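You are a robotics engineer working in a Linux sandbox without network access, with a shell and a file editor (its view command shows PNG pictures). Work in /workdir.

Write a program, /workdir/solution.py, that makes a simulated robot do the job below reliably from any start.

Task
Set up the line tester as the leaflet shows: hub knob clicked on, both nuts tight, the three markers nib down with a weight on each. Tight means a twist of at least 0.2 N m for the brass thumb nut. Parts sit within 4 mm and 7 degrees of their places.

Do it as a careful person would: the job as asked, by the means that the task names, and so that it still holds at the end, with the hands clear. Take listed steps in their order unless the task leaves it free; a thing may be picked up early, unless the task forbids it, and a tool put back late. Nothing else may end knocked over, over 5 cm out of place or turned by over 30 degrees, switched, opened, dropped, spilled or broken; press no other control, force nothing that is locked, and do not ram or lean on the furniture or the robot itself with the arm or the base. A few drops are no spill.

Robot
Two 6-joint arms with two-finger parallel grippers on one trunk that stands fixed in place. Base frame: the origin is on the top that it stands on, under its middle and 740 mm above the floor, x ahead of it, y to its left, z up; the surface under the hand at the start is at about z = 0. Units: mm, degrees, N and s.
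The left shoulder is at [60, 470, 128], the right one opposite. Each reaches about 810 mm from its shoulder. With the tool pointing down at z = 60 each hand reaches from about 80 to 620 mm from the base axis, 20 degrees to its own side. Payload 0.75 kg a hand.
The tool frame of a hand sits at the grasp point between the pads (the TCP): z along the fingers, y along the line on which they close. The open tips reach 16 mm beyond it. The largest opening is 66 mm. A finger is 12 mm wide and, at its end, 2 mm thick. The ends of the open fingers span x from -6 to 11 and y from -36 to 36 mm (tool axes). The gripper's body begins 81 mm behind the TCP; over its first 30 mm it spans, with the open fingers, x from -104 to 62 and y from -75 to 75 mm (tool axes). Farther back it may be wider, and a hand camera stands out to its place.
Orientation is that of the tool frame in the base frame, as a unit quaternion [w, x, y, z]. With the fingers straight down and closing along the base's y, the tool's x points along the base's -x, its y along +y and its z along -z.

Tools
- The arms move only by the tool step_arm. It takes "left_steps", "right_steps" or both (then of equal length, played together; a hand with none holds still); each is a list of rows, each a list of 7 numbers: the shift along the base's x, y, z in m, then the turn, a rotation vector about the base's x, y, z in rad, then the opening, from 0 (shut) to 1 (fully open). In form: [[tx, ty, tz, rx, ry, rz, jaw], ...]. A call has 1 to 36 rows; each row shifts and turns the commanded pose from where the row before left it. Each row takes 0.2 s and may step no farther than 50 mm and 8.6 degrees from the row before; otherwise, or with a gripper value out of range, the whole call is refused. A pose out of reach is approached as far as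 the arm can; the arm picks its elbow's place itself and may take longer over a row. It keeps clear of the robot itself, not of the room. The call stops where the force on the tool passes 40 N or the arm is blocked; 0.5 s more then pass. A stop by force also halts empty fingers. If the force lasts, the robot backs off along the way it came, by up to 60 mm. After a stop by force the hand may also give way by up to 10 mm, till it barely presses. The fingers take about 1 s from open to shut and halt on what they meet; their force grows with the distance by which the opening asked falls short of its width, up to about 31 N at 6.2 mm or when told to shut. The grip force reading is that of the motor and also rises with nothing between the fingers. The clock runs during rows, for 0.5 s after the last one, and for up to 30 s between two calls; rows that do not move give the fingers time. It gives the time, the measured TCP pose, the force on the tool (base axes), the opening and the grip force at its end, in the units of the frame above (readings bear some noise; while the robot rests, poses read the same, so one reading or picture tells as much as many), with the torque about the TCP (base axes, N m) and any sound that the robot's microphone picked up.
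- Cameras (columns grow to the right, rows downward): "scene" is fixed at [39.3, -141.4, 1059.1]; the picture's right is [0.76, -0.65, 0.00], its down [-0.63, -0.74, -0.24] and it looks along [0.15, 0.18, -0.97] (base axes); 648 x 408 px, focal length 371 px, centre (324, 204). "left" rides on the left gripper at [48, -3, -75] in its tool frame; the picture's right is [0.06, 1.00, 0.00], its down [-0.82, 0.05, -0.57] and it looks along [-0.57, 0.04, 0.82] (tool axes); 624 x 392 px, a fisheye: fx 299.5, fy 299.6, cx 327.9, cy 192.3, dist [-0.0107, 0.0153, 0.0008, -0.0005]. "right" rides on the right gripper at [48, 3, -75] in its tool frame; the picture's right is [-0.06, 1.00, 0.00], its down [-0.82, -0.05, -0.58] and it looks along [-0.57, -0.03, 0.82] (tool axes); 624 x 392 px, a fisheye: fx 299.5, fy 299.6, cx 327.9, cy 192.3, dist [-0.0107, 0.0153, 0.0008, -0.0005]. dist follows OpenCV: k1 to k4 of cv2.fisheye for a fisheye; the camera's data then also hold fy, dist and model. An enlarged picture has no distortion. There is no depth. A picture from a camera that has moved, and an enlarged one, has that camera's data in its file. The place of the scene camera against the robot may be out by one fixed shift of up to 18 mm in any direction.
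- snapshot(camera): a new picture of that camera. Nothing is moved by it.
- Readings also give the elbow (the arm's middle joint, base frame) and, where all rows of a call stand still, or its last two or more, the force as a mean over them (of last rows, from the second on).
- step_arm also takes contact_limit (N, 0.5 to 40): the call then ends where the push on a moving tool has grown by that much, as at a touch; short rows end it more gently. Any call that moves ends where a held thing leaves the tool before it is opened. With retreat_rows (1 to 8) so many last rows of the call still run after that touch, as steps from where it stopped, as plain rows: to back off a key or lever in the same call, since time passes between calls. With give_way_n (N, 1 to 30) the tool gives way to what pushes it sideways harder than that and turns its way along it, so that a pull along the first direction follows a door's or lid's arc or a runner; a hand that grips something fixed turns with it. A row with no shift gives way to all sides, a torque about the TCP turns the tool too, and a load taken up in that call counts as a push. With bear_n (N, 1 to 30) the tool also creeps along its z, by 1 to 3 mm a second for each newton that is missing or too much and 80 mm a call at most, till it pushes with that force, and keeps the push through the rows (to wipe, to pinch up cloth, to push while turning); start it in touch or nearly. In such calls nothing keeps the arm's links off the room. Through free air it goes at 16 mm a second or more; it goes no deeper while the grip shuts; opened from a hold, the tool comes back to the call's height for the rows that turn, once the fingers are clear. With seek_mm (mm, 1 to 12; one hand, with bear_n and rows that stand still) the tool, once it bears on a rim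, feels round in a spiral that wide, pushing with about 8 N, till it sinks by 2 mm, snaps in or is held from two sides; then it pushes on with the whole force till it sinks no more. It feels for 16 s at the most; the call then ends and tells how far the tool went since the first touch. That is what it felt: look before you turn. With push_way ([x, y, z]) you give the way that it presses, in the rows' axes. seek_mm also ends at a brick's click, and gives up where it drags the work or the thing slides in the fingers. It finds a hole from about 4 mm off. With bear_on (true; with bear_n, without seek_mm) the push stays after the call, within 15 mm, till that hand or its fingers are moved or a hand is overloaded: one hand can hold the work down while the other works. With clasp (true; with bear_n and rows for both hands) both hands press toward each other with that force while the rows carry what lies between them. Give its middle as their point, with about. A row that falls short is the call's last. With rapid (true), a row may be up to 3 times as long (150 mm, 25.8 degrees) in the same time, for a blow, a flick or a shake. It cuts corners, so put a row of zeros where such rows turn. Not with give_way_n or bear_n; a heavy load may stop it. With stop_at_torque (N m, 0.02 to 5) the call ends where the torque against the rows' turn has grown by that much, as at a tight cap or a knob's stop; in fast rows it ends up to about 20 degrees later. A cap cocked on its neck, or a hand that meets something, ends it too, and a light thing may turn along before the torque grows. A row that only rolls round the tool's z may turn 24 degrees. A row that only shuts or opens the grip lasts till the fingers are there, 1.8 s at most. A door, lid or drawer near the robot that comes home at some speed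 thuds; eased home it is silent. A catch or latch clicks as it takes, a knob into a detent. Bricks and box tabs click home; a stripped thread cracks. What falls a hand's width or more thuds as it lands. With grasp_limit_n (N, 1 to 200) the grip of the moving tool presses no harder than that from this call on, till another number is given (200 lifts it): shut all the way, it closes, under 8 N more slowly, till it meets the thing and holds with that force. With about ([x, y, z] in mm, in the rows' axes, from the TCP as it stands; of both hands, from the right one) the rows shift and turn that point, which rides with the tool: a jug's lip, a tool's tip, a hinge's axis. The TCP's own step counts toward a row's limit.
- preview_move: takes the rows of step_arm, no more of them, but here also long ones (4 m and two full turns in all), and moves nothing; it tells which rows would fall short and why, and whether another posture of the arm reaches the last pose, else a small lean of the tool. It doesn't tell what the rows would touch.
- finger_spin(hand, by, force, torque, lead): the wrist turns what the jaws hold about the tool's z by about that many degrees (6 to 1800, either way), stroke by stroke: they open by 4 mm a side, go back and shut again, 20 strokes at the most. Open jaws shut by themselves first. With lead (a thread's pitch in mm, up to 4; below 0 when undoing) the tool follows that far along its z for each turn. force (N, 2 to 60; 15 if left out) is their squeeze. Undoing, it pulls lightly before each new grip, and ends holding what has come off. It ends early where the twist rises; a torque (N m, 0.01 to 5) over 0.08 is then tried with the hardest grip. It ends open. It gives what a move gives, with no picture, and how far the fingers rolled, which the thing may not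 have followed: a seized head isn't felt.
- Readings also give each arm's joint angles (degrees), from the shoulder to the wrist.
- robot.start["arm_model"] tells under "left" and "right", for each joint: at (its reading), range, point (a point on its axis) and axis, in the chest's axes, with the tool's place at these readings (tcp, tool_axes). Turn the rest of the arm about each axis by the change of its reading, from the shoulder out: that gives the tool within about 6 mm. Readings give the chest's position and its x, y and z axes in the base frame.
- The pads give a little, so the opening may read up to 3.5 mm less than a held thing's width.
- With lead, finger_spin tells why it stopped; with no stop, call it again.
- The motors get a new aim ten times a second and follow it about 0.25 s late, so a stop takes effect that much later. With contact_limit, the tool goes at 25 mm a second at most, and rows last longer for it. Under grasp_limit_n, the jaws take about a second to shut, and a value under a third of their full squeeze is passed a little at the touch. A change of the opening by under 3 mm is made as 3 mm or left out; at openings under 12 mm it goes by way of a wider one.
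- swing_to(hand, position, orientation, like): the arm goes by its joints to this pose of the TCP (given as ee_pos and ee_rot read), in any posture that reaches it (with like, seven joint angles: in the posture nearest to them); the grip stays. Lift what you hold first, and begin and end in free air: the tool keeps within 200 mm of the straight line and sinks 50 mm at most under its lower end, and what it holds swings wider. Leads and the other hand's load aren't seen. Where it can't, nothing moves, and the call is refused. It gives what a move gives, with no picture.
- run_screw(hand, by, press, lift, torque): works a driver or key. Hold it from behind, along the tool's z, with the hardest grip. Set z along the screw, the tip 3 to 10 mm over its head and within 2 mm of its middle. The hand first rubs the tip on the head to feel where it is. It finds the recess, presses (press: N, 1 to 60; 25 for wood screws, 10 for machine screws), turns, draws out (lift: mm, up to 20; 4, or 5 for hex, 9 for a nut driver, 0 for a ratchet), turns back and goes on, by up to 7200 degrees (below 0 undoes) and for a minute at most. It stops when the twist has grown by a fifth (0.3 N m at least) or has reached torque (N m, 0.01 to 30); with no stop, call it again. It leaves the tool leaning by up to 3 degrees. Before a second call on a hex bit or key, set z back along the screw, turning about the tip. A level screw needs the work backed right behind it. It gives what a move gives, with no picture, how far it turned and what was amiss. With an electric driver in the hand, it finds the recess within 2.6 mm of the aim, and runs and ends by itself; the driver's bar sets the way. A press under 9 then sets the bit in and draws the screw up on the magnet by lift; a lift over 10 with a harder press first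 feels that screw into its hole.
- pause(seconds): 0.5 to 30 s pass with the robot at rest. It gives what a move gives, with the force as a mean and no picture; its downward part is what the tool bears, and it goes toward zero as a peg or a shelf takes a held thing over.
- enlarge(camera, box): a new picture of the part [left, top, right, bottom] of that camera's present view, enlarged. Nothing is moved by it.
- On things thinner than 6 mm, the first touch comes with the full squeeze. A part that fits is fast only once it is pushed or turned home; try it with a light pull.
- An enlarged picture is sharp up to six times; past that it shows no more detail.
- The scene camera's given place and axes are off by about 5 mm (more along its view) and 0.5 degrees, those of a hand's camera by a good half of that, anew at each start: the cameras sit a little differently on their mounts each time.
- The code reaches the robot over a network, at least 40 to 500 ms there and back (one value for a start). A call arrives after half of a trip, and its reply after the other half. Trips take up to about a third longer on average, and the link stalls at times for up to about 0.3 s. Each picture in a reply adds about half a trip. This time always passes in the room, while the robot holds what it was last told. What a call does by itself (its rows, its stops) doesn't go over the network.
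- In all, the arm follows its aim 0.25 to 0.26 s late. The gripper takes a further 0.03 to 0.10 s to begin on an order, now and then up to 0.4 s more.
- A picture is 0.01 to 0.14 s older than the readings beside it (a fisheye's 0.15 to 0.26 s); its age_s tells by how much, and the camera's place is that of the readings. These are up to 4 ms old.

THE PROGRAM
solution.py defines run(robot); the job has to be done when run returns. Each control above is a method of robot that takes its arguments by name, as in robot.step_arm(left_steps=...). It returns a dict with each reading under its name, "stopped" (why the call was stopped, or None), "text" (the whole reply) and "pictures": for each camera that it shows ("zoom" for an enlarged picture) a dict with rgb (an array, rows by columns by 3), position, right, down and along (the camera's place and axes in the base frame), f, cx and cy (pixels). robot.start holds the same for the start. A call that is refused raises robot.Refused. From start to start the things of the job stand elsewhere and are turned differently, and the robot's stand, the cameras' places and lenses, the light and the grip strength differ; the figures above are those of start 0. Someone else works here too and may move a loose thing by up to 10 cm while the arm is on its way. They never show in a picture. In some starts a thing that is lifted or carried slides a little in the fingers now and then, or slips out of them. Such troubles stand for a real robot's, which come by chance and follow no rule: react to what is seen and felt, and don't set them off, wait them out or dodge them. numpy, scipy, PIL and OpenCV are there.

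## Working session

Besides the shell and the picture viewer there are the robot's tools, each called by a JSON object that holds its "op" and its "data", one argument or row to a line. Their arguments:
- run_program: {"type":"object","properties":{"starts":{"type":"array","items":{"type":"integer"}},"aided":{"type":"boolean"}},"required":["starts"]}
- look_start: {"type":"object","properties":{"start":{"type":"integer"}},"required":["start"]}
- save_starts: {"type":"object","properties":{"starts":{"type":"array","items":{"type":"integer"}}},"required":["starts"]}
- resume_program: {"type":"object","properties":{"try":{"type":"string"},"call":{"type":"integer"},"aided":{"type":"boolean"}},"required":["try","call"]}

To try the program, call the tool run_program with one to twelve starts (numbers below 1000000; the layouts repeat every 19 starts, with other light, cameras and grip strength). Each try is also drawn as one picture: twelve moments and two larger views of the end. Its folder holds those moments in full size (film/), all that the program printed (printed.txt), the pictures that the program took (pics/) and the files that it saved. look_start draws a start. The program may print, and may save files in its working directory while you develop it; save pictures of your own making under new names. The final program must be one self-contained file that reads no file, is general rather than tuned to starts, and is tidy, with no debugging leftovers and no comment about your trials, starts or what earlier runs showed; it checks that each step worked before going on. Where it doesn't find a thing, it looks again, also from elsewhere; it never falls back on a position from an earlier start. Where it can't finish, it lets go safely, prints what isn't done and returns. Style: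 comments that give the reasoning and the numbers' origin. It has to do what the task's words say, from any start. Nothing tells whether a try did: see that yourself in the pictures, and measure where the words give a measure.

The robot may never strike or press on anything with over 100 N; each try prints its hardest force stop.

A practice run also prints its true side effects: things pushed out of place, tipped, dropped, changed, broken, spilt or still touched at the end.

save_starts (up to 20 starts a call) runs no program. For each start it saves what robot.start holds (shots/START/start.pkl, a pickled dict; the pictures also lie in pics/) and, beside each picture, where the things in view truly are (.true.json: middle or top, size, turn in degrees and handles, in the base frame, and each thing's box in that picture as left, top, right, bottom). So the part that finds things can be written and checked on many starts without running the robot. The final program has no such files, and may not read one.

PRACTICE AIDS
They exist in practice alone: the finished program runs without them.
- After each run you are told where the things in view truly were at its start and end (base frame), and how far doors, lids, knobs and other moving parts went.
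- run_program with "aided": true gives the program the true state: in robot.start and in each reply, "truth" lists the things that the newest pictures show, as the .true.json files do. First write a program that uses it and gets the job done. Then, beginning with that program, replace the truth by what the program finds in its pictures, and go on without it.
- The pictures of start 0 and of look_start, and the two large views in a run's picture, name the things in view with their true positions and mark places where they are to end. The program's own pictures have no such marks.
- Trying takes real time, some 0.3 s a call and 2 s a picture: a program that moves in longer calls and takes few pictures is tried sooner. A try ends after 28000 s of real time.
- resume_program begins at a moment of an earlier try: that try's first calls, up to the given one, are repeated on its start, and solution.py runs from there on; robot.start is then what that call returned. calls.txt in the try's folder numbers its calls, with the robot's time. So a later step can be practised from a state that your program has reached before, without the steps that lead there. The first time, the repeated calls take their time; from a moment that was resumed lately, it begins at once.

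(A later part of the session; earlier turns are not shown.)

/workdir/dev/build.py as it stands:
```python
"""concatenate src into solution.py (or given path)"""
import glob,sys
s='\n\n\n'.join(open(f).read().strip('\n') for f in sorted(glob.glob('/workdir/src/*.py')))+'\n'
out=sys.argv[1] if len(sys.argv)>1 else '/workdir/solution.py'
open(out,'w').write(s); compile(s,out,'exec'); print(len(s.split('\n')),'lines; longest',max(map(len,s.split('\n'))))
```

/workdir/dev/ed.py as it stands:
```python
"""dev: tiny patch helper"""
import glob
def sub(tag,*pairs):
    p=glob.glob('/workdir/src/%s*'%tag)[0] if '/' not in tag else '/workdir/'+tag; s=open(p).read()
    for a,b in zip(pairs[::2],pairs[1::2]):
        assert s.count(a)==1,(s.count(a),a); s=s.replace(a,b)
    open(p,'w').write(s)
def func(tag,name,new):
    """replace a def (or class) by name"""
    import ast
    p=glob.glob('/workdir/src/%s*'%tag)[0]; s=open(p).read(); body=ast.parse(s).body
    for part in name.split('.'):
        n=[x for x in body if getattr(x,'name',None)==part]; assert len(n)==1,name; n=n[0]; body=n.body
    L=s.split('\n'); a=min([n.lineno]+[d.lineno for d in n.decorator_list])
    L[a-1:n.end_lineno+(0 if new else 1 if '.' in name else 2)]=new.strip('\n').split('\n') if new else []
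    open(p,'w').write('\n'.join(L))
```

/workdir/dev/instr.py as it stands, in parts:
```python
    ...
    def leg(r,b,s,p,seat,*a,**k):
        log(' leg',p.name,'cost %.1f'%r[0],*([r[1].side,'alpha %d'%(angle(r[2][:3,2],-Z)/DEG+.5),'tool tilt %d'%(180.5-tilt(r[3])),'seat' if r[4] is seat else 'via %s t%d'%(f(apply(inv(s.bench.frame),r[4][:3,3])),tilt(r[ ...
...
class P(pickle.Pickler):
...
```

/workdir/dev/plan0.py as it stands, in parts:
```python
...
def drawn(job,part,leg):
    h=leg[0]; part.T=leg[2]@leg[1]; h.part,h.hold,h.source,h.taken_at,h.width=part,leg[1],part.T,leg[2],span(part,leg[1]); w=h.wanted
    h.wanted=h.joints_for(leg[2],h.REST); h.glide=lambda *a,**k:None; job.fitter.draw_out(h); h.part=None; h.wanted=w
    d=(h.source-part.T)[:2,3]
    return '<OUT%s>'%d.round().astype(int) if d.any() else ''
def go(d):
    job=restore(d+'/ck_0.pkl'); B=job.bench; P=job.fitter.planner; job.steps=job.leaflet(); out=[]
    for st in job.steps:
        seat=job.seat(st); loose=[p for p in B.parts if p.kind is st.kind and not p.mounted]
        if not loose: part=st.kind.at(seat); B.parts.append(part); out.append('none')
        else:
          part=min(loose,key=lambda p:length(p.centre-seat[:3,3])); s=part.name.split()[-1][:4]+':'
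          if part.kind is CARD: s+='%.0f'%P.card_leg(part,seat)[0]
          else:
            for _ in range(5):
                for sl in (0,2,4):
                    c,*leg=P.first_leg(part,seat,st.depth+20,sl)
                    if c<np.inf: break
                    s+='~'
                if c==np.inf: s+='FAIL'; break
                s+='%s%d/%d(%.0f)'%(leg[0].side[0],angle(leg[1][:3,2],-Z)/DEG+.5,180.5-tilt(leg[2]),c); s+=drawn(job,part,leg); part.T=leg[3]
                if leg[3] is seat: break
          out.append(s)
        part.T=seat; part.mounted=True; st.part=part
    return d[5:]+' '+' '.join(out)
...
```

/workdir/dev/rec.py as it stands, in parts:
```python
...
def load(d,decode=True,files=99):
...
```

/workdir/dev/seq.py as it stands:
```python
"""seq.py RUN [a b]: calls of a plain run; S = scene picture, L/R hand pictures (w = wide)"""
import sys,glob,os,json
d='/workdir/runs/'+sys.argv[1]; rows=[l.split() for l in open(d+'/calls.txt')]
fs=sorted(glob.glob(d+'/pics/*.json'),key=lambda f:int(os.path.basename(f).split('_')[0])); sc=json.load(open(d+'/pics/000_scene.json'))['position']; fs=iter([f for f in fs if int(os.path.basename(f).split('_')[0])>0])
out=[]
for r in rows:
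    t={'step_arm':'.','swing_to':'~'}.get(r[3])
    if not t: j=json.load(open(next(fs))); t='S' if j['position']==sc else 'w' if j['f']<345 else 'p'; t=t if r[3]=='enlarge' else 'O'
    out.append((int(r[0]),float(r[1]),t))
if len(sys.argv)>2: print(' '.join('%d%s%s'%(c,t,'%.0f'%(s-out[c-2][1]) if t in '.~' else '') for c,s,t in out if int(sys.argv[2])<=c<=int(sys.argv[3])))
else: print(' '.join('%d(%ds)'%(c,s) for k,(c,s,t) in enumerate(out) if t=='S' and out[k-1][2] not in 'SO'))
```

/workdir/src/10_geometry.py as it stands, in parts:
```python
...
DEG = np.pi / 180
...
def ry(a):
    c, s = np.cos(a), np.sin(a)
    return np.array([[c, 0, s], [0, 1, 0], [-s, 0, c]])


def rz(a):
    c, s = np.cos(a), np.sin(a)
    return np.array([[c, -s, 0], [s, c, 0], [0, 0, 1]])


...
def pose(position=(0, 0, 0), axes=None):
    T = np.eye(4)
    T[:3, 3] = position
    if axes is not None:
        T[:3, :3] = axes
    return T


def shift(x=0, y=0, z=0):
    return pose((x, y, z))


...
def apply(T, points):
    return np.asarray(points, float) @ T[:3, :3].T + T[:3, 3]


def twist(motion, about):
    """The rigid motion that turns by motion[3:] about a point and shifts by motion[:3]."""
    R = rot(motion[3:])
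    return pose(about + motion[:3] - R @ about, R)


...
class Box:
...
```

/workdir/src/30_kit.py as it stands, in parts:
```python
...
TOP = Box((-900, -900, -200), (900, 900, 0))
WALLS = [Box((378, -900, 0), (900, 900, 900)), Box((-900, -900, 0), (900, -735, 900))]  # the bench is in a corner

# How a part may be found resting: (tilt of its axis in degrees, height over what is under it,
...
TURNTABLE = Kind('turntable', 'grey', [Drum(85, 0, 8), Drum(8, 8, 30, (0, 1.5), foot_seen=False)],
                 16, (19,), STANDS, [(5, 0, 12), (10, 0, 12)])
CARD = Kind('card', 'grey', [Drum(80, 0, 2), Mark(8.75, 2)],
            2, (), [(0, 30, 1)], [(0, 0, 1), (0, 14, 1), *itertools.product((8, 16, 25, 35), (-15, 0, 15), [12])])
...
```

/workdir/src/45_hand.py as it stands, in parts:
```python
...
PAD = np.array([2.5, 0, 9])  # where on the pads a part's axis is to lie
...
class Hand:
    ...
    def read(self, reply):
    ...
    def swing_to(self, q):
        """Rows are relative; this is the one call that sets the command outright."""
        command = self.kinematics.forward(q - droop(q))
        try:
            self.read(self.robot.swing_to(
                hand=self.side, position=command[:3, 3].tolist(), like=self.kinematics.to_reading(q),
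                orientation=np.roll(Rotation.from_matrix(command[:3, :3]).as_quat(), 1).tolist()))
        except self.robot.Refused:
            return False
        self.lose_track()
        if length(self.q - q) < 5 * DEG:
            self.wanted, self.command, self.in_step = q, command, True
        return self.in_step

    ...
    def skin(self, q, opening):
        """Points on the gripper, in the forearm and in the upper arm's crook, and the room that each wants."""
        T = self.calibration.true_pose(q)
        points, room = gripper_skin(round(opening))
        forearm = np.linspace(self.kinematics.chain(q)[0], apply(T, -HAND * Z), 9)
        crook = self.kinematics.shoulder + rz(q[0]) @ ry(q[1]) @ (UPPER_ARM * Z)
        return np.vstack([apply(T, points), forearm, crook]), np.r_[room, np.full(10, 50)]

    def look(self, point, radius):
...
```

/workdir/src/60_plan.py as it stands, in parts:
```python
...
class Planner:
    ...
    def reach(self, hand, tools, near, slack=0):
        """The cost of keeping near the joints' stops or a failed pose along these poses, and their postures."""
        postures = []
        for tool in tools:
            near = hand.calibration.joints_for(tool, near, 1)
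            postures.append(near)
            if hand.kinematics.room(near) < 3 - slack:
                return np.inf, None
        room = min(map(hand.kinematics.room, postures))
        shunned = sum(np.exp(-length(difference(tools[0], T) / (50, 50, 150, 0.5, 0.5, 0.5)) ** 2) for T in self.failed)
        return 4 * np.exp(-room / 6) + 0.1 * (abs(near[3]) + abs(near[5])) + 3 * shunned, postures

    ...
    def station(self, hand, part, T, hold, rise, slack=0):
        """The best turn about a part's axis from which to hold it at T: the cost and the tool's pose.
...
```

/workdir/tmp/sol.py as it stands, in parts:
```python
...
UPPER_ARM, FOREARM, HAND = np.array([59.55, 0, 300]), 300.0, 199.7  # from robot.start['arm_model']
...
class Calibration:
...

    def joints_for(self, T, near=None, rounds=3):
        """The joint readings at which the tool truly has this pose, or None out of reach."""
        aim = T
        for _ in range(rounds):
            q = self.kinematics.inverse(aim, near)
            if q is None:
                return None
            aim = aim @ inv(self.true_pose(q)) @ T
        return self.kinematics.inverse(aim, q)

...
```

View /workdir/tmp/m.png

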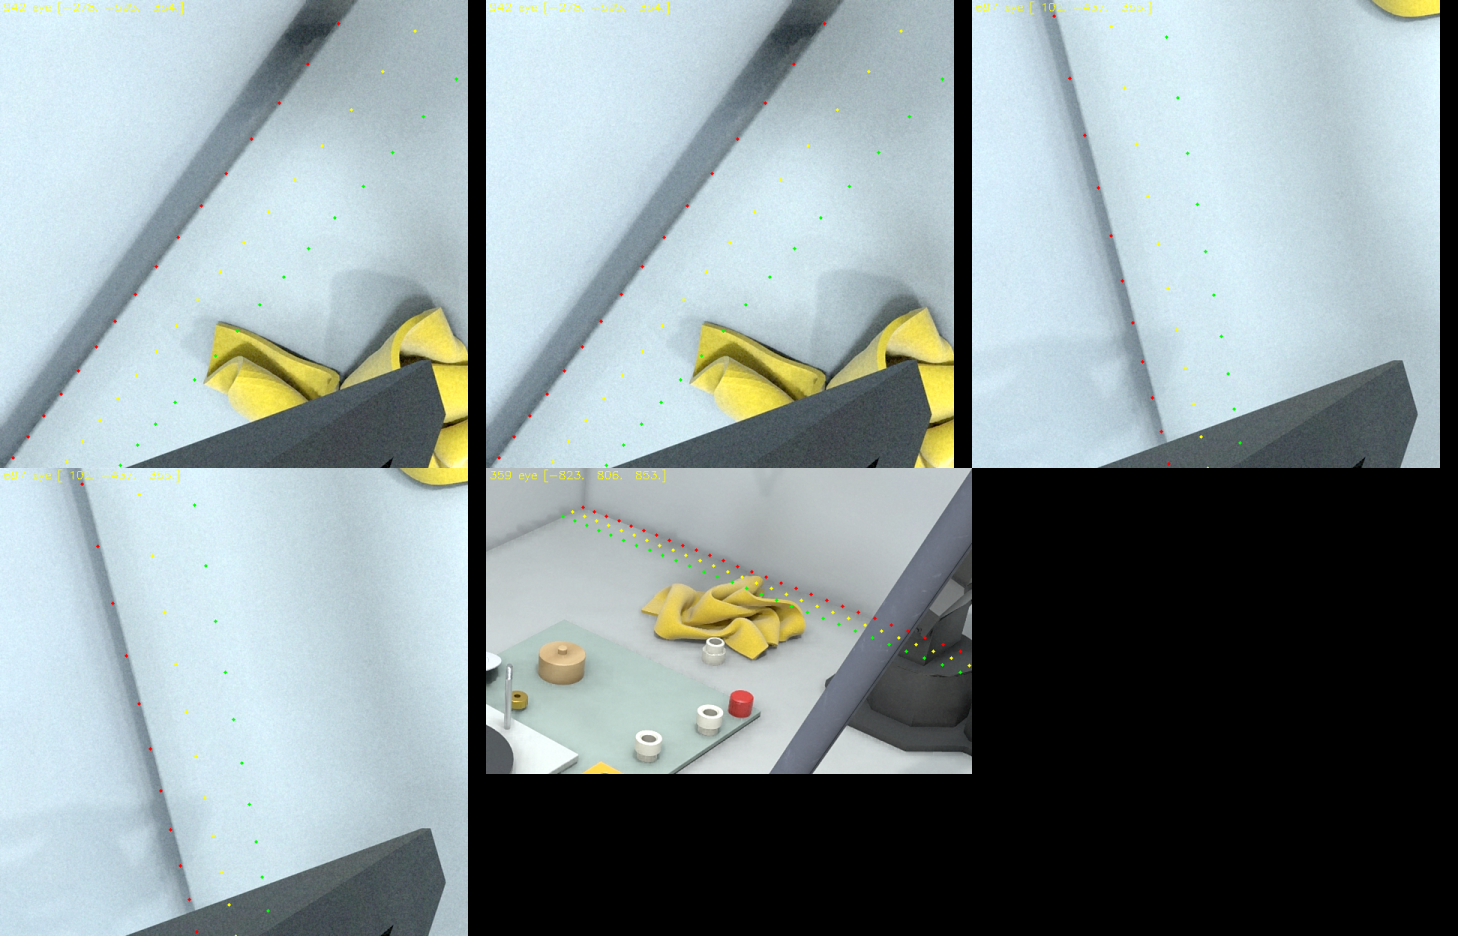

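```bash
cd /workdir && cat > tmp/w.py <<'E'
import json,numpy as np
def hit(s,u,v,y,ry):
    j=json.load(open(f'shots/{s}/pics/000_scene.json')); d=np.array(j['along'])+(u/1.25-j['cx'])/j['f']*np.array(j['right'])+(v/1.25-j['cy'])/j['f']*np.array(j['down']); p=np.array(j['position']); return (p+d*(y+ry-p[1])/d[1]-[359,ry,0]).round()
print('board corner',hit(12,655,545-510,-700,-30),hit(1,640,97,-700,-30),hit(8,1428-810,556-510,-700,70))
print('tray end at wall',hit(12,703,566-510,-700,-30),hit(1,690,128,-700,-30),hit(8,1487-810,566-510,-700,70))
print('tray end front',hit(12,694,586-510,-620,-30),hit(1,686,143,-620,-30),hit(8,1478-810,585-510,-620,70))
E
python3 tmp/w.py; python3 dev/seq.py 034_start46 225 600 | fold -w 220
```

```text
board corner [-351. -700.  277.] [-300. -700.  267.] [-331. -700.  256.]
tray end at wall [-466. -700.  260.] [-450. -700.  234.] [-473. -700.  256.]
tray end front [-464. -620.  255.] [-466. -620.  247.] [-465. -620.  243.]
225.2 226.2 227.2 228p 229.8 230.2 231.7 232.2 233.2 234.2 235.2 236.6 237~1 238.2 239.2 240p 241.8 242S 243.9 244w 245p 246.3 247.2 248.2 249.1 250.2 251p 252.8 253.2 254w 255p 256.4 257.2 258.3 259.3 260.2 261.2 262.3 
263.2 264.3 265p 266.10 267.7 268w 269p 270.3 271.2 272.1 273.2 274p 275.2 276.8 277.6 278w 279p 280.3 281.2 282.2 283.3 284w 285.2 286.8 287S 288.8 289w 290p 291p 292p 293.3 294w 295p 296p 297p 298.5 299w 300p 301p 302p
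 303.2 304w 305p 306p 307p 308.4 309w 310p 311p 312p 313.4 314w 315p 316p 317p 318.5 319w 320p 321p 322p 323.5 324.6 325w 326p 327p 328p 329.3 330w 331p 332p 333p 334.5 335w 336p 337p 338p 339.3 340w 341p 342p 343p 344.6
 345w 346p 347p 348p 349.8 350.1 351w 352p 353p 354p 355.4 356w 357p 358p 359p 360.5 361O 362S 363S 364S 365S 366.30 367.1 368w 369p 370.8 371w 372p 373.3 374w 375p 376.10 377w 378p 379.8 380.4 381w 382p 383.7 384w 385p 
386.12 387w 388p 389.7 390w 391p 392.8 393.5 394w 395p 396.9 397.8 398w 399p 400.3 401.3 402.2 403.1 404.2 405p 406.2 407.8 408.6 409w 410p 411.3 412.2 413.2 414.3 415w 416.2 417.8 418.2 419S 420.8 421w 422p 423p 424p 42
5.4 426w 427p 428p 429p 430.3 431w 432p 433p 434p 435.5 436w 437p 438p 439p 440.4 441w 442p 443p 444p 445.3 446w 447p 448p 449p 450.6 451w 452p 453p 454p 455.8 456.6 457w 458p 459p 460p 461.3 462w 463p 464p 465p 466.5 46
7w 468p 469p 470p 471.5 472w 473p 474p 475p 476.4 477w 478p 479p 480p 481.8 482.1 483w 484p 485p 486p 487.6 488w 489p 490p 491p 492.8 493.2 494O 495S 496S 497S 498S 499.32 500w 501p 502.7 503w 504p 505.8 506.4 507w 508p 
509.7 510w 511p 512.8 513.1 514w 515p 516.4 517w 518p 519.9 520w 521p 522.8 523.4 524w 525p 526.7 527w 528p 529.8 530.7 531w 532p 533.3 534.2 535.1 536.2 537p 538.2 539.8 540.6 541w 542p 543.3 544.2 545.2 546.3 547w 548.
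2 549.8 550.2 551S 552.8 553w 554p 555p 556p 557.4 558w 559p 560p 561p 562.4 563w 564p 565p 566p 567.5 568w 569p 570p 571p 572.4 573w 574p 575p 576p 577.6 578w 579p 580p 581p 582.8 583.2 584w 585p 586p 587p 588.6 589.6 5
90w 591p 592p 593p 594.4 595w 596p 597p 598p 599.4 600w
```

```bash
cd /workdir && cat > tmp/p.py <<'E'
from ed import *
sub('30','''WALLS = [Box((378, -900, 0), (900, 900, 900)), Box((-900, -900, 0), (900, -735, 900))]  # the bench is in a corner
''','''# The bench stands in a corner: the wall behind it, the whiteboard on the wall to its right, and that one's tray.
WALLS = [Box((378, -900, 0), (900, 900, 900)), Box((-900, -900, 0), (900, -678, 900)),
         Box((-900, -900, 0), (-435, -600, 330))]
''')
sub('45','''        crook = self.kinematics.shoulder + rz(q[0]) @ ry(q[1]) @ (UPPER_ARM * Z)
        return np.vstack([apply(T, points), forearm, crook]), np.r_[room, np.full(10, 50)]
''','''        crook = apply(self.calibration.upper_arm(q), [UPPER_ARM * Z + side * 28 * Y for side in (-1, 1)])
        return np.vstack([apply(T, points), forearm, crook]), np.r_[room, np.full(9, 50), 30, 30]
''')
sub('40','''    def joints_for(self, T, near=None, rounds=3):
''','''    def upper_arm(self, q):
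        waist, lean = q[:2] + self.state[:2]
        return pose(self.kinematics.shoulder + self.state[11:14], rz(waist) @ ry(lean))

    def joints_for(self, T, near=None, rounds=3):
''')
sub('50','''            return False
        gap = np.min(''','''            return False
        if part.kind in (CARD, TURNTABLE):  # these hide what they lie on
            return True
        gap = np.min(''')
sub('60','''        return 4 * np.exp(-room / 6) + 0.1''','''        # With the elbow nearly straight, a part that swivels by 2 degrees in the fingers can't be brought there.
        stretch = np.exp((29 - min(q[2] for q in postures) / DEG) / 5)
        return 4 * np.exp(-room / 6) + 12 * stretch + 0.1''')
s=open('dev/plan0.py').read()
s=s.replace("s+=drawn(job,part,leg);","s+=drawn(job,part,leg)+margin(job,part,leg,st.depth+20 if leg[3] is seat else 35);").replace("def go(d):","""def margin(job,part,leg,rise):
    h=leg[0]; P=job.fitter.planner; t=P.station(h,part,leg[3],leg[1],rise,1)[1]
    if t is None: return '!!'
    q2=min(h.calibration.joints_for(shift(z=r)@T,h.REST)[2] for T,r in((t,rise),(leg[2],35)))/DEG
    bad=[a for a in(-4,4) if P.station(h,part,leg[3],twist(np.r_[0,0,0,0,a*DEG,0],PAD)@leg[1],rise,5)[1] is None]
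    return ('e%d'%q2 if q2<45 else '')+('!%s'%bad if bad else '')
def go(d):""")
open('dev/plan0.py','w').write(s)
E
dev/py tmp/p.py; time dev/py dev/plan0.py runs/015_start0 runs/020_start21 runs/020_start23 runs/019_start25 runs/023_start26 runs/027_start27 runs/019_start28 runs/027_start31 runs/027_start34 runs/019_start35 runs/020_start36 runs/023_start37
```

```text
015_start0 ring:r0/0(8) turn:l20/20(7) card:8 knob:r10/10(6) slee:r10/10(5) slee:l20/20(6) brid:r10/10(6) nut:r0/0(7) nut:l0/0(10) bush:r20/20(7) bush:r0/0(6) bush:r30/30(7) mark:l30/30(6) mark:l40/40(7) mark:l20/19(6) weig:l20/20(7) weig:l60/30(9) weig:l110/19(17)l60/30(9)
020_start21 ring:r0/0(8) turn:l10/10(7) card:9 knob:r10/10(6) slee:r10/10(5) slee:r90/0(17)r50/40(9) brid:r0/0(6) nut:r0/0(7) nut:l0/0(7) bush:r20/20(7) bush:r140/40(17)r60/30(9) bush:r20/20(7) mark:l30/29(6) mark:l40/39(7) mark:l20/19(6) weig:l20/20(7) weig:l40/40(8) weig:l110/19(17)l60/30(9)
020_start23 ring:r30/30(9) turn:l0/0(6) card:8 knob:r30/30(7) slee:r10/10(6) slee:l10/10(5) brid:l0/0(6) nut:r0/0(7) nut:l0/0(8) bush:r40/40(7) bush:r20/20(6) bush:r140/40(18)l60/30(9) mark:l10/9(6) mark:l30/29(6) mark:l10/10(6) weig:l10/10(6) weig:l20/20(7) weig:l10/10(6)
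019_start25 ring:r20/20(9) turn:l0/0(6) card:7 knob:r30/30(7) slee:r10/10(6) slee:r50/40(16)e39![-4] brid:l0/0(6) nut:r0/0(7) nut:l0/1(7) bush:r130/50(19)r60/30(9) bush:r20/20(6) bush:l50/50(9) mark:l10/9(6) mark:l20/18(6) mark:l10/9(6) weig:l0/0(6) weig:l20/20(6) weig:l0/0(6)
023_start26 ring:r0/0(20)<OUT[-1  6]>e44l0/0(9) turn:l0/0(6) card:8 knob:r30/30(7) slee:r10/10(6) slee:l10/10(6) brid:l0/0(6) nut:r0/0(9) nut:l0/0(8) bush:r40/40(9) bush:r20/20(8) bush:r140/40(20)l60/30(10) mark:l10/9(6) mark:l20/19(6) mark:l0/1(6) weig:l10/10(7) weig:l20/20(7) weig:l90/15(27)l60/30(9)
027_start27 ring:r30/4(11) turn:l0/0(6) card:7 knob:r30/30(7) slee:r10/10(6) slee:r50/50(11)e41 brid:l0/0(6) nut:r0/0(7) nut:l30/30(15)l0/0(8) bush:r40/40(8) bush:r20/20(7) bush:r140/40(19)l60/30(10) mark:l10/11(6) mark:l20/19(6) mark:l0/1(5) weig:l0/0(6) weig:l60/29(9) weig:~~l90/30(36)l60/30(9)
019_start28 ring:r20/20(12) turn:l0/0(6) card:8 knob:r90/0(15)r50/40(9) slee:r10/10(6) slee:r60/30(17)l30/30(7) brid:l0/0(6) nut:r0/0(7) nut:l140/40(28)l50/40(17)l0/0(7) bush:r40/40(8) bush:r20/20(7) bush:r40/40(10) mark:l10/9(6) mark:l30/30(6) mark:l10/9(6) weig:l10/10(6) weig:~l0/0(18)l20/20(6) weig:l10/10(6)
027_start31 ring:~r0/0(11) turn:l10/10(7) card:9 knob:r0/0(6) slee:r60/31(10) slee:r30/30(6) brid:r0/0(6) nut:r0/0(7) nut:l20/20(13)l0/0(7) bush:r10/10(7) bush:r0/0(6) bush:r20/20(7) mark:l30/29(6) mark:l40/39(7) mark:l20/19(6) weig:l30/30(8) weig:l40/40(7) weig:l20/20(7)
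027_start34 ring:r20/20(9) turn:l0/1(6) card:8 knob:r30/5(6) slee:r10/10(6) slee:r50/50(11)e43 brid:l0/0(6) nut:r0/1(7) nut:~l30/18(18)l0/0(8) bush:l20/20(7) bush:r20/20(6) bush:r40/40(10) mark:l10/9(6) mark:l20/19(6) mark:l0/0(6) weig:l0/0(6) weig:l20/19(7) weig:l50/41(9)
019_start35 ring:r20/20(9) turn:l0/0(6) card:8 knob:r30/30(7) slee:r10/10(6) slee:r60/30(11) brid:l0/0(6) nut:l40/23(18)r0/0(7) nut:l30/30(13)l0/0(7) bush:l30/30(7) bush:r20/20(7) bush:r40/40(10) mark:l10/9(6) mark:l20/19(6) mark:l10/9(5) weig:l0/0(6) weig:l10/10(8)e44 weig:l60/30(9)
020_start36 ring:r20/20(11) turn:l0/0(6) card:7 knob:r30/30(7) slee:r10/10(6) slee:l50/50(8) brid:l0/0(6) nut:r0/0(7) nut:l0/0(7) bush:l20/20(7) bush:r20/20(7) bush:r140/40(18)l60/30(9) mark:l10/9(6) mark:l20/19(6) mark:l0/1(6) weig:l10/10(7) weig:l30/30(7) weig:l60/30(9)
023_start37 ring:r20/20(9) turn:l0/0(8) card:7 knob:r40/15(7) slee:l30/30(6) slee:r50/50(11)e41 brid:l0/0(6) nut:r0/1(7) nut:l0/0(11) bush:r40/40(8) bush:r20/20(7) bush:r40/40(10) mark:l10/10(6) mark:l30/30(6) mark:l0/1(6) weig:l0/0(8) weig:l20/20(7) weig:l20/20(7)
real	6m14.044s
user	12m15.070s
sys	0m0.176s
```

```bash
cd /workdir && dev/py dev/build.py && wc solution.py && ls runs | tail -20
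```

```text
2401 lines; longest 120
  2400  15907 124170 solution.py
028_start43
028_start48
028_start51
029_start38
030_start38
031_start38
032_start38
033_start39
033_start40
033_start41
033_start57
034_start42
034_start44
034_start45
034_start46
035_start45
036_start0
036_start32
036_start42
036_start45
```

{"op": "run_program", "data": {
  "starts": [64,65,63,47]
}}

```text
start 64: the program ran to its end; ended at 2505 s after 1100 calls; force stops 0; side effects: none; picture: runs/037_start64/film.png
truly, at the start (base frame, mm): 
truly, at the end (base frame, mm): bearing ring middle [358.0, 69.0, 25.0], turned 44.0 degrees; black turntable middle [358.0, 69.0, 44.0], turned 7.0 degrees; round test card middle [358.0, 70.0, 38.0], turned -25.0 degrees; spacer sleeve middle [358.0, -45.0, 50.0], turned -102.0 degrees; spacer sleeve middle [358.0, 184.0, 50.0], turned 70.0 degrees; yellow bridge middle [357.0, 69.0, 85.0], turned -90.0 degrees; guide bush middle [357.0, 103.0, 93.0], turned 11.0 degrees; black sample marker middle [357.0, 143.0, 108.0], turned -118.0 degrees; steel weight middle [358.0, 17.0, 173.0], turned 79.0 degrees; guide bush middle [357.0, 15.0, 93.0], turned 163.0 degrees; blue sample marker middle [356.0, 103.0, 108.0], turned 71.0 degrees; steel weight middle [356.0, 143.0, 173.0], turned 11.0 degrees; guide bush middle [358.0, 143.0, 93.0], turned 167.0 degrees; red sample marker middle [357.0, 15.0, 108.0], turned 47.0 degrees; steel weight middle [355.0, 103.0, 173.0], turned -122.0 degrees; red hub knob middle [358.0, 69.0, 51.0], turned -88.0 degrees
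Trouble: the right arm stopped: stopped in row 7 (right hand): the held thing left the tool; the commanded pose is now the measured one.
Trouble: the right arm stopped: stopped in row 8 (right hand): the held thing left the tool; the commanded pose is now the measured one.
Trouble: the left arm stopped: stopped in row 5 (left hand): the held thing left the tool; the commanded pose is now the measured one.
A nut is tight: the wrist read 0.31 N m.
A nut is tight: the wrist read 0.30 N m.
The line tester is set up.

start 65: the program ran to its end; ended at 1946 s after 792 calls; force stops 0; side effects: none; picture: runs/037_start65/film.png
truly, at the start (base frame, mm): bearing ring middle [503.0, -127.0, 11.0], turned -85.0 degrees; black turntable middle [401.0, 340.0, 24.0], turned -90.0 degrees; round test card middle [409.0, -200.0, 40.0], turned -90.0 degrees; spacer sleeve middle [336.0, -94.0, 38.0], turned -175.0 degrees; spacer sleeve middle [266.0, -256.0, 38.0], turned -112.0 degrees; yellow bridge middle [209.0, 70.0, 25.0], turned -90.0 degrees; guide bush middle [216.0, -222.0, 23.0], turned -77.0 degrees; black sample marker middle [268.0, 345.0, 82.0], turned -90.0 degrees; steel weight middle [199.0, 319.0, 20.0], turned -8.0 degrees; guide bush middle [216.0, -140.0, 23.0], turned 71.0 degrees; blue sample marker middle [268.0, 286.0, 82.0], turned -90.0 degrees; steel weight middle [357.0, 476.0, 12.0], turned 175.0 degrees; guide bush middle [344.0, -361.0, 14.0], turned -106.0 degrees; red sample marker middle [268.0, 405.0, 82.0], turned -90.0 degrees; steel weight middle [200.0, 477.0, 12.0], turned 170.0 degrees; red hub knob middle [214.0, -275.0, 21.0], turned -90.0 degrees
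truly, at the end (base frame, mm): black turntable middle [353.0, 72.0, 44.0], turned -119.0 degrees; round test card middle [354.0, 72.0, 38.0], turned -23.0 degrees; spacer sleeve middle [356.0, -42.0, 50.0], turned -39.0 degrees; spacer sleeve middle [350.0, 187.0, 50.0], turned 170.0 degrees; yellow bridge middle [353.0, 73.0, 85.0], turned -89.0 degrees; guide bush middle [355.0, 18.0, 93.0], turned 135.0 degrees; black sample marker middle [352.0, 146.0, 108.0], turned -160.0 degrees; steel weight middle [350.0, 105.0, 173.0], turned -66.0 degrees; guide bush middle [352.0, 107.0, 93.0], turned -137.0 degrees; blue sample marker middle [351.0, 106.0, 108.0], turned 63.0 degrees; steel weight middle [354.0, 20.0, 173.0], turned 46.0 degrees; guide bush middle [352.0, 147.0, 93.0], turned -44.0 degrees; red sample marker middle [354.0, 19.0, 108.0], turned 48.0 degrees; steel weight middle [353.0, 145.0, 173.0], turned -48.0 degrees; red hub knob middle [353.0, 72.0, 51.0], turned -164.0 degrees; brass thumb nut middle [356.0, -42.0, 98.0], turned -39.0 degrees
A nut is tight: the wrist read 0.31 N m.
A nut is tight: the wrist read 0.33 N m.
The line tester is set up.

start 63: the program ran to its end; ended at 1991 s after 856 calls; force stops 0; side effects: none; picture: runs/037_start63/film.png
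truly, at the start (base frame, mm): bearing ring middle [307.0, -301.0, 13.0], turned -11.0 degrees; black turntable middle [397.0, 398.0, 24.0], turned 81.0 degrees; round test card middle [409.0, -200.0, 40.0], turned -90.0 degrees; spacer sleeve middle [295.0, -120.0, 38.0], turned 89.0 degrees; spacer sleeve middle [532.0, -76.0, 10.0], turned 92.0 degrees; yellow bridge middle [209.0, 70.0, 25.0], turned -90.0 degrees; guide bush middle [553.0, -1.0, 14.0], turned 76.0 degrees; black sample marker middle [268.0, 345.0, 82.0], turned -90.0 degrees; steel weight middle [203.0, 356.0, 20.0], turned 158.0 degrees; guide bush middle [214.0, -162.0, 23.0], turned -90.0 degrees; blue sample marker middle [268.0, 285.0, 82.0], turned -90.0 degrees; steel weight middle [195.0, 296.0, 20.0], turned -25.0 degrees; guide bush middle [217.0, -229.0, 23.0], turned 11.0 degrees; red sample marker middle [268.0, 405.0, 82.0], turned -90.0 degrees; steel weight middle [278.0, 234.0, 20.0], turned 1.0 degrees; red hub knob middle [356.0, -287.0, 21.0], turned 3.0 degrees
truly, at the end (base frame, mm): bearing ring middle [358.0, 70.0, 25.0], turned -178.0 degrees; black turntable middle [358.0, 70.0, 44.0], turned 37.0 degrees; round test card middle [359.0, 70.0, 38.0], turned -89.0 degrees; spacer sleeve middle [358.0, -43.0, 50.0], turned 89.0 degrees; spacer sleeve middle [358.0, 185.0, 50.0], turned 76.0 degrees; yellow bridge middle [358.0, 71.0, 85.0], turned -90.0 degrees; guide bush middle [358.0, 105.0, 93.0], turned -16.0 degrees; black sample marker middle [359.0, 146.0, 108.0], turned 4.0 degrees; steel weight middle [359.0, 147.0, 173.0], turned 69.0 degrees; guide bush middle [358.0, 16.0, 93.0], turned 120.0 degrees; blue sample marker middle [359.0, 105.0, 108.0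], turned 108.0 degrees; steel weight middle [356.0, 14.0, 173.0], turned 155.0 degrees; guide bush middle [359.0, 145.0, 93.0], turned -18.0 degrees; red sample marker middle [357.0, 15.0, 108.0], turned 72.0 degrees; steel weight middle [360.0, 105.0, 173.0], turned 16.0 degrees; red hub knob middle [358.0, 70.0, 51.0], turned -132.0 degrees
Trouble: the hub knob is not where it was.
A nut is tight: the wrist read 0.31 N m.
A nut is tight: the wrist read 0.32 N m.
The line tester is set up.

start 47: the program ran to its end; ended at 2486 s after 984 calls; force stops 0; side effects: none; picture: runs/037_start47/film.png
truly, at the start (base frame, mm): bearing ring middle [338.0, -123.0, 13.0], turned -131.0 degrees; black turntable middle [401.0, 340.0, 24.0], turned -90.0 degrees; round test card middle [409.0, -200.0, 40.0], turned -90.0 degrees; spacer sleeve middle [285.0, -97.0, 38.0], turned -37.0 degrees; spacer sleeve middle [537.0, -61.0, 10.0], turned -79.0 degrees; yellow bridge middle [209.0, 70.0, 25.0], turned -90.0 degrees; guide bush middle [476.0, -118.0, 23.0], turned -56.0 degrees; black sample marker middle [268.0, 345.0, 82.0], turned -90.0 degrees; steel weight middle [231.0, 391.0, 20.0], turned 88.0 degrees; guide bush middle [214.0, -162.0, 23.0], turned -90.0 degrees; blue sample marker middle [268.0, 285.0, 82.0], turned -90.0 degrees; steel weight middle [215.0, 444.0, 20.0], turned 30.0 degrees; guide bush middle [190.0, -307.0, 23.0], turned 50.0 degrees; red sample marker middle [268.0, 405.0, 82.0], turned -90.0 degrees; steel weight middle [231.0, 336.0, 20.0], turned -71.0 degrees; red hub knob middle [411.0, -341.0, 14.0], turned -12.0 degrees
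truly, at the end (base frame, mm): bearing ring middle [358.0, 71.0, 25.0], turned 161.0 degrees; black turntable middle [358.0, 70.0, 44.0], turned -136.0 degrees; round test card middle [358.0, 70.0, 38.0], turned -90.0 degrees; spacer sleeve middle [358.0, -43.0, 50.0], turned -172.0 degrees; yellow bridge middle [358.0, 71.0, 85.0], turned -90.0 degrees; guide bush middle [358.0, 104.0, 93.0], turned -120.0 degrees; black sample marker middle [357.0, 144.0, 108.0], turned 18.0 degrees; steel weight middle [362.0, 15.0, 173.0], turned -1.0 degrees; guide bush middle [359.0, 16.0, 93.0], turned 118.0 degrees; blue sample marker middle [358.0, 104.0, 108.0], turned 120.0 degrees; steel weight middle [355.0, 144.0, 173.0], turned -47.0 degrees; guide bush middle [357.0, 144.0, 93.0], turned -91.0 degrees; red sample marker middle [359.0, 15.0, 108.0], turned 149.0 degrees; steel weight middle [358.0, 103.0, 173.0], turned -178.0 degrees; red hub knob middle [358.0, 70.0, 51.0], turned 27.0 degrees; brass thumb nut middle [358.0, -44.0, 98.0], turned 40.0 degrees
Trouble: the right arm stopped: stopped in row 7 (right hand): the held thing left the tool; the commanded pose is now the measured one.
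A nut is tight: the wrist read 0.31 N m.
A nut is tight: the wrist read 0.34 N m.
The line tester is set up.
```

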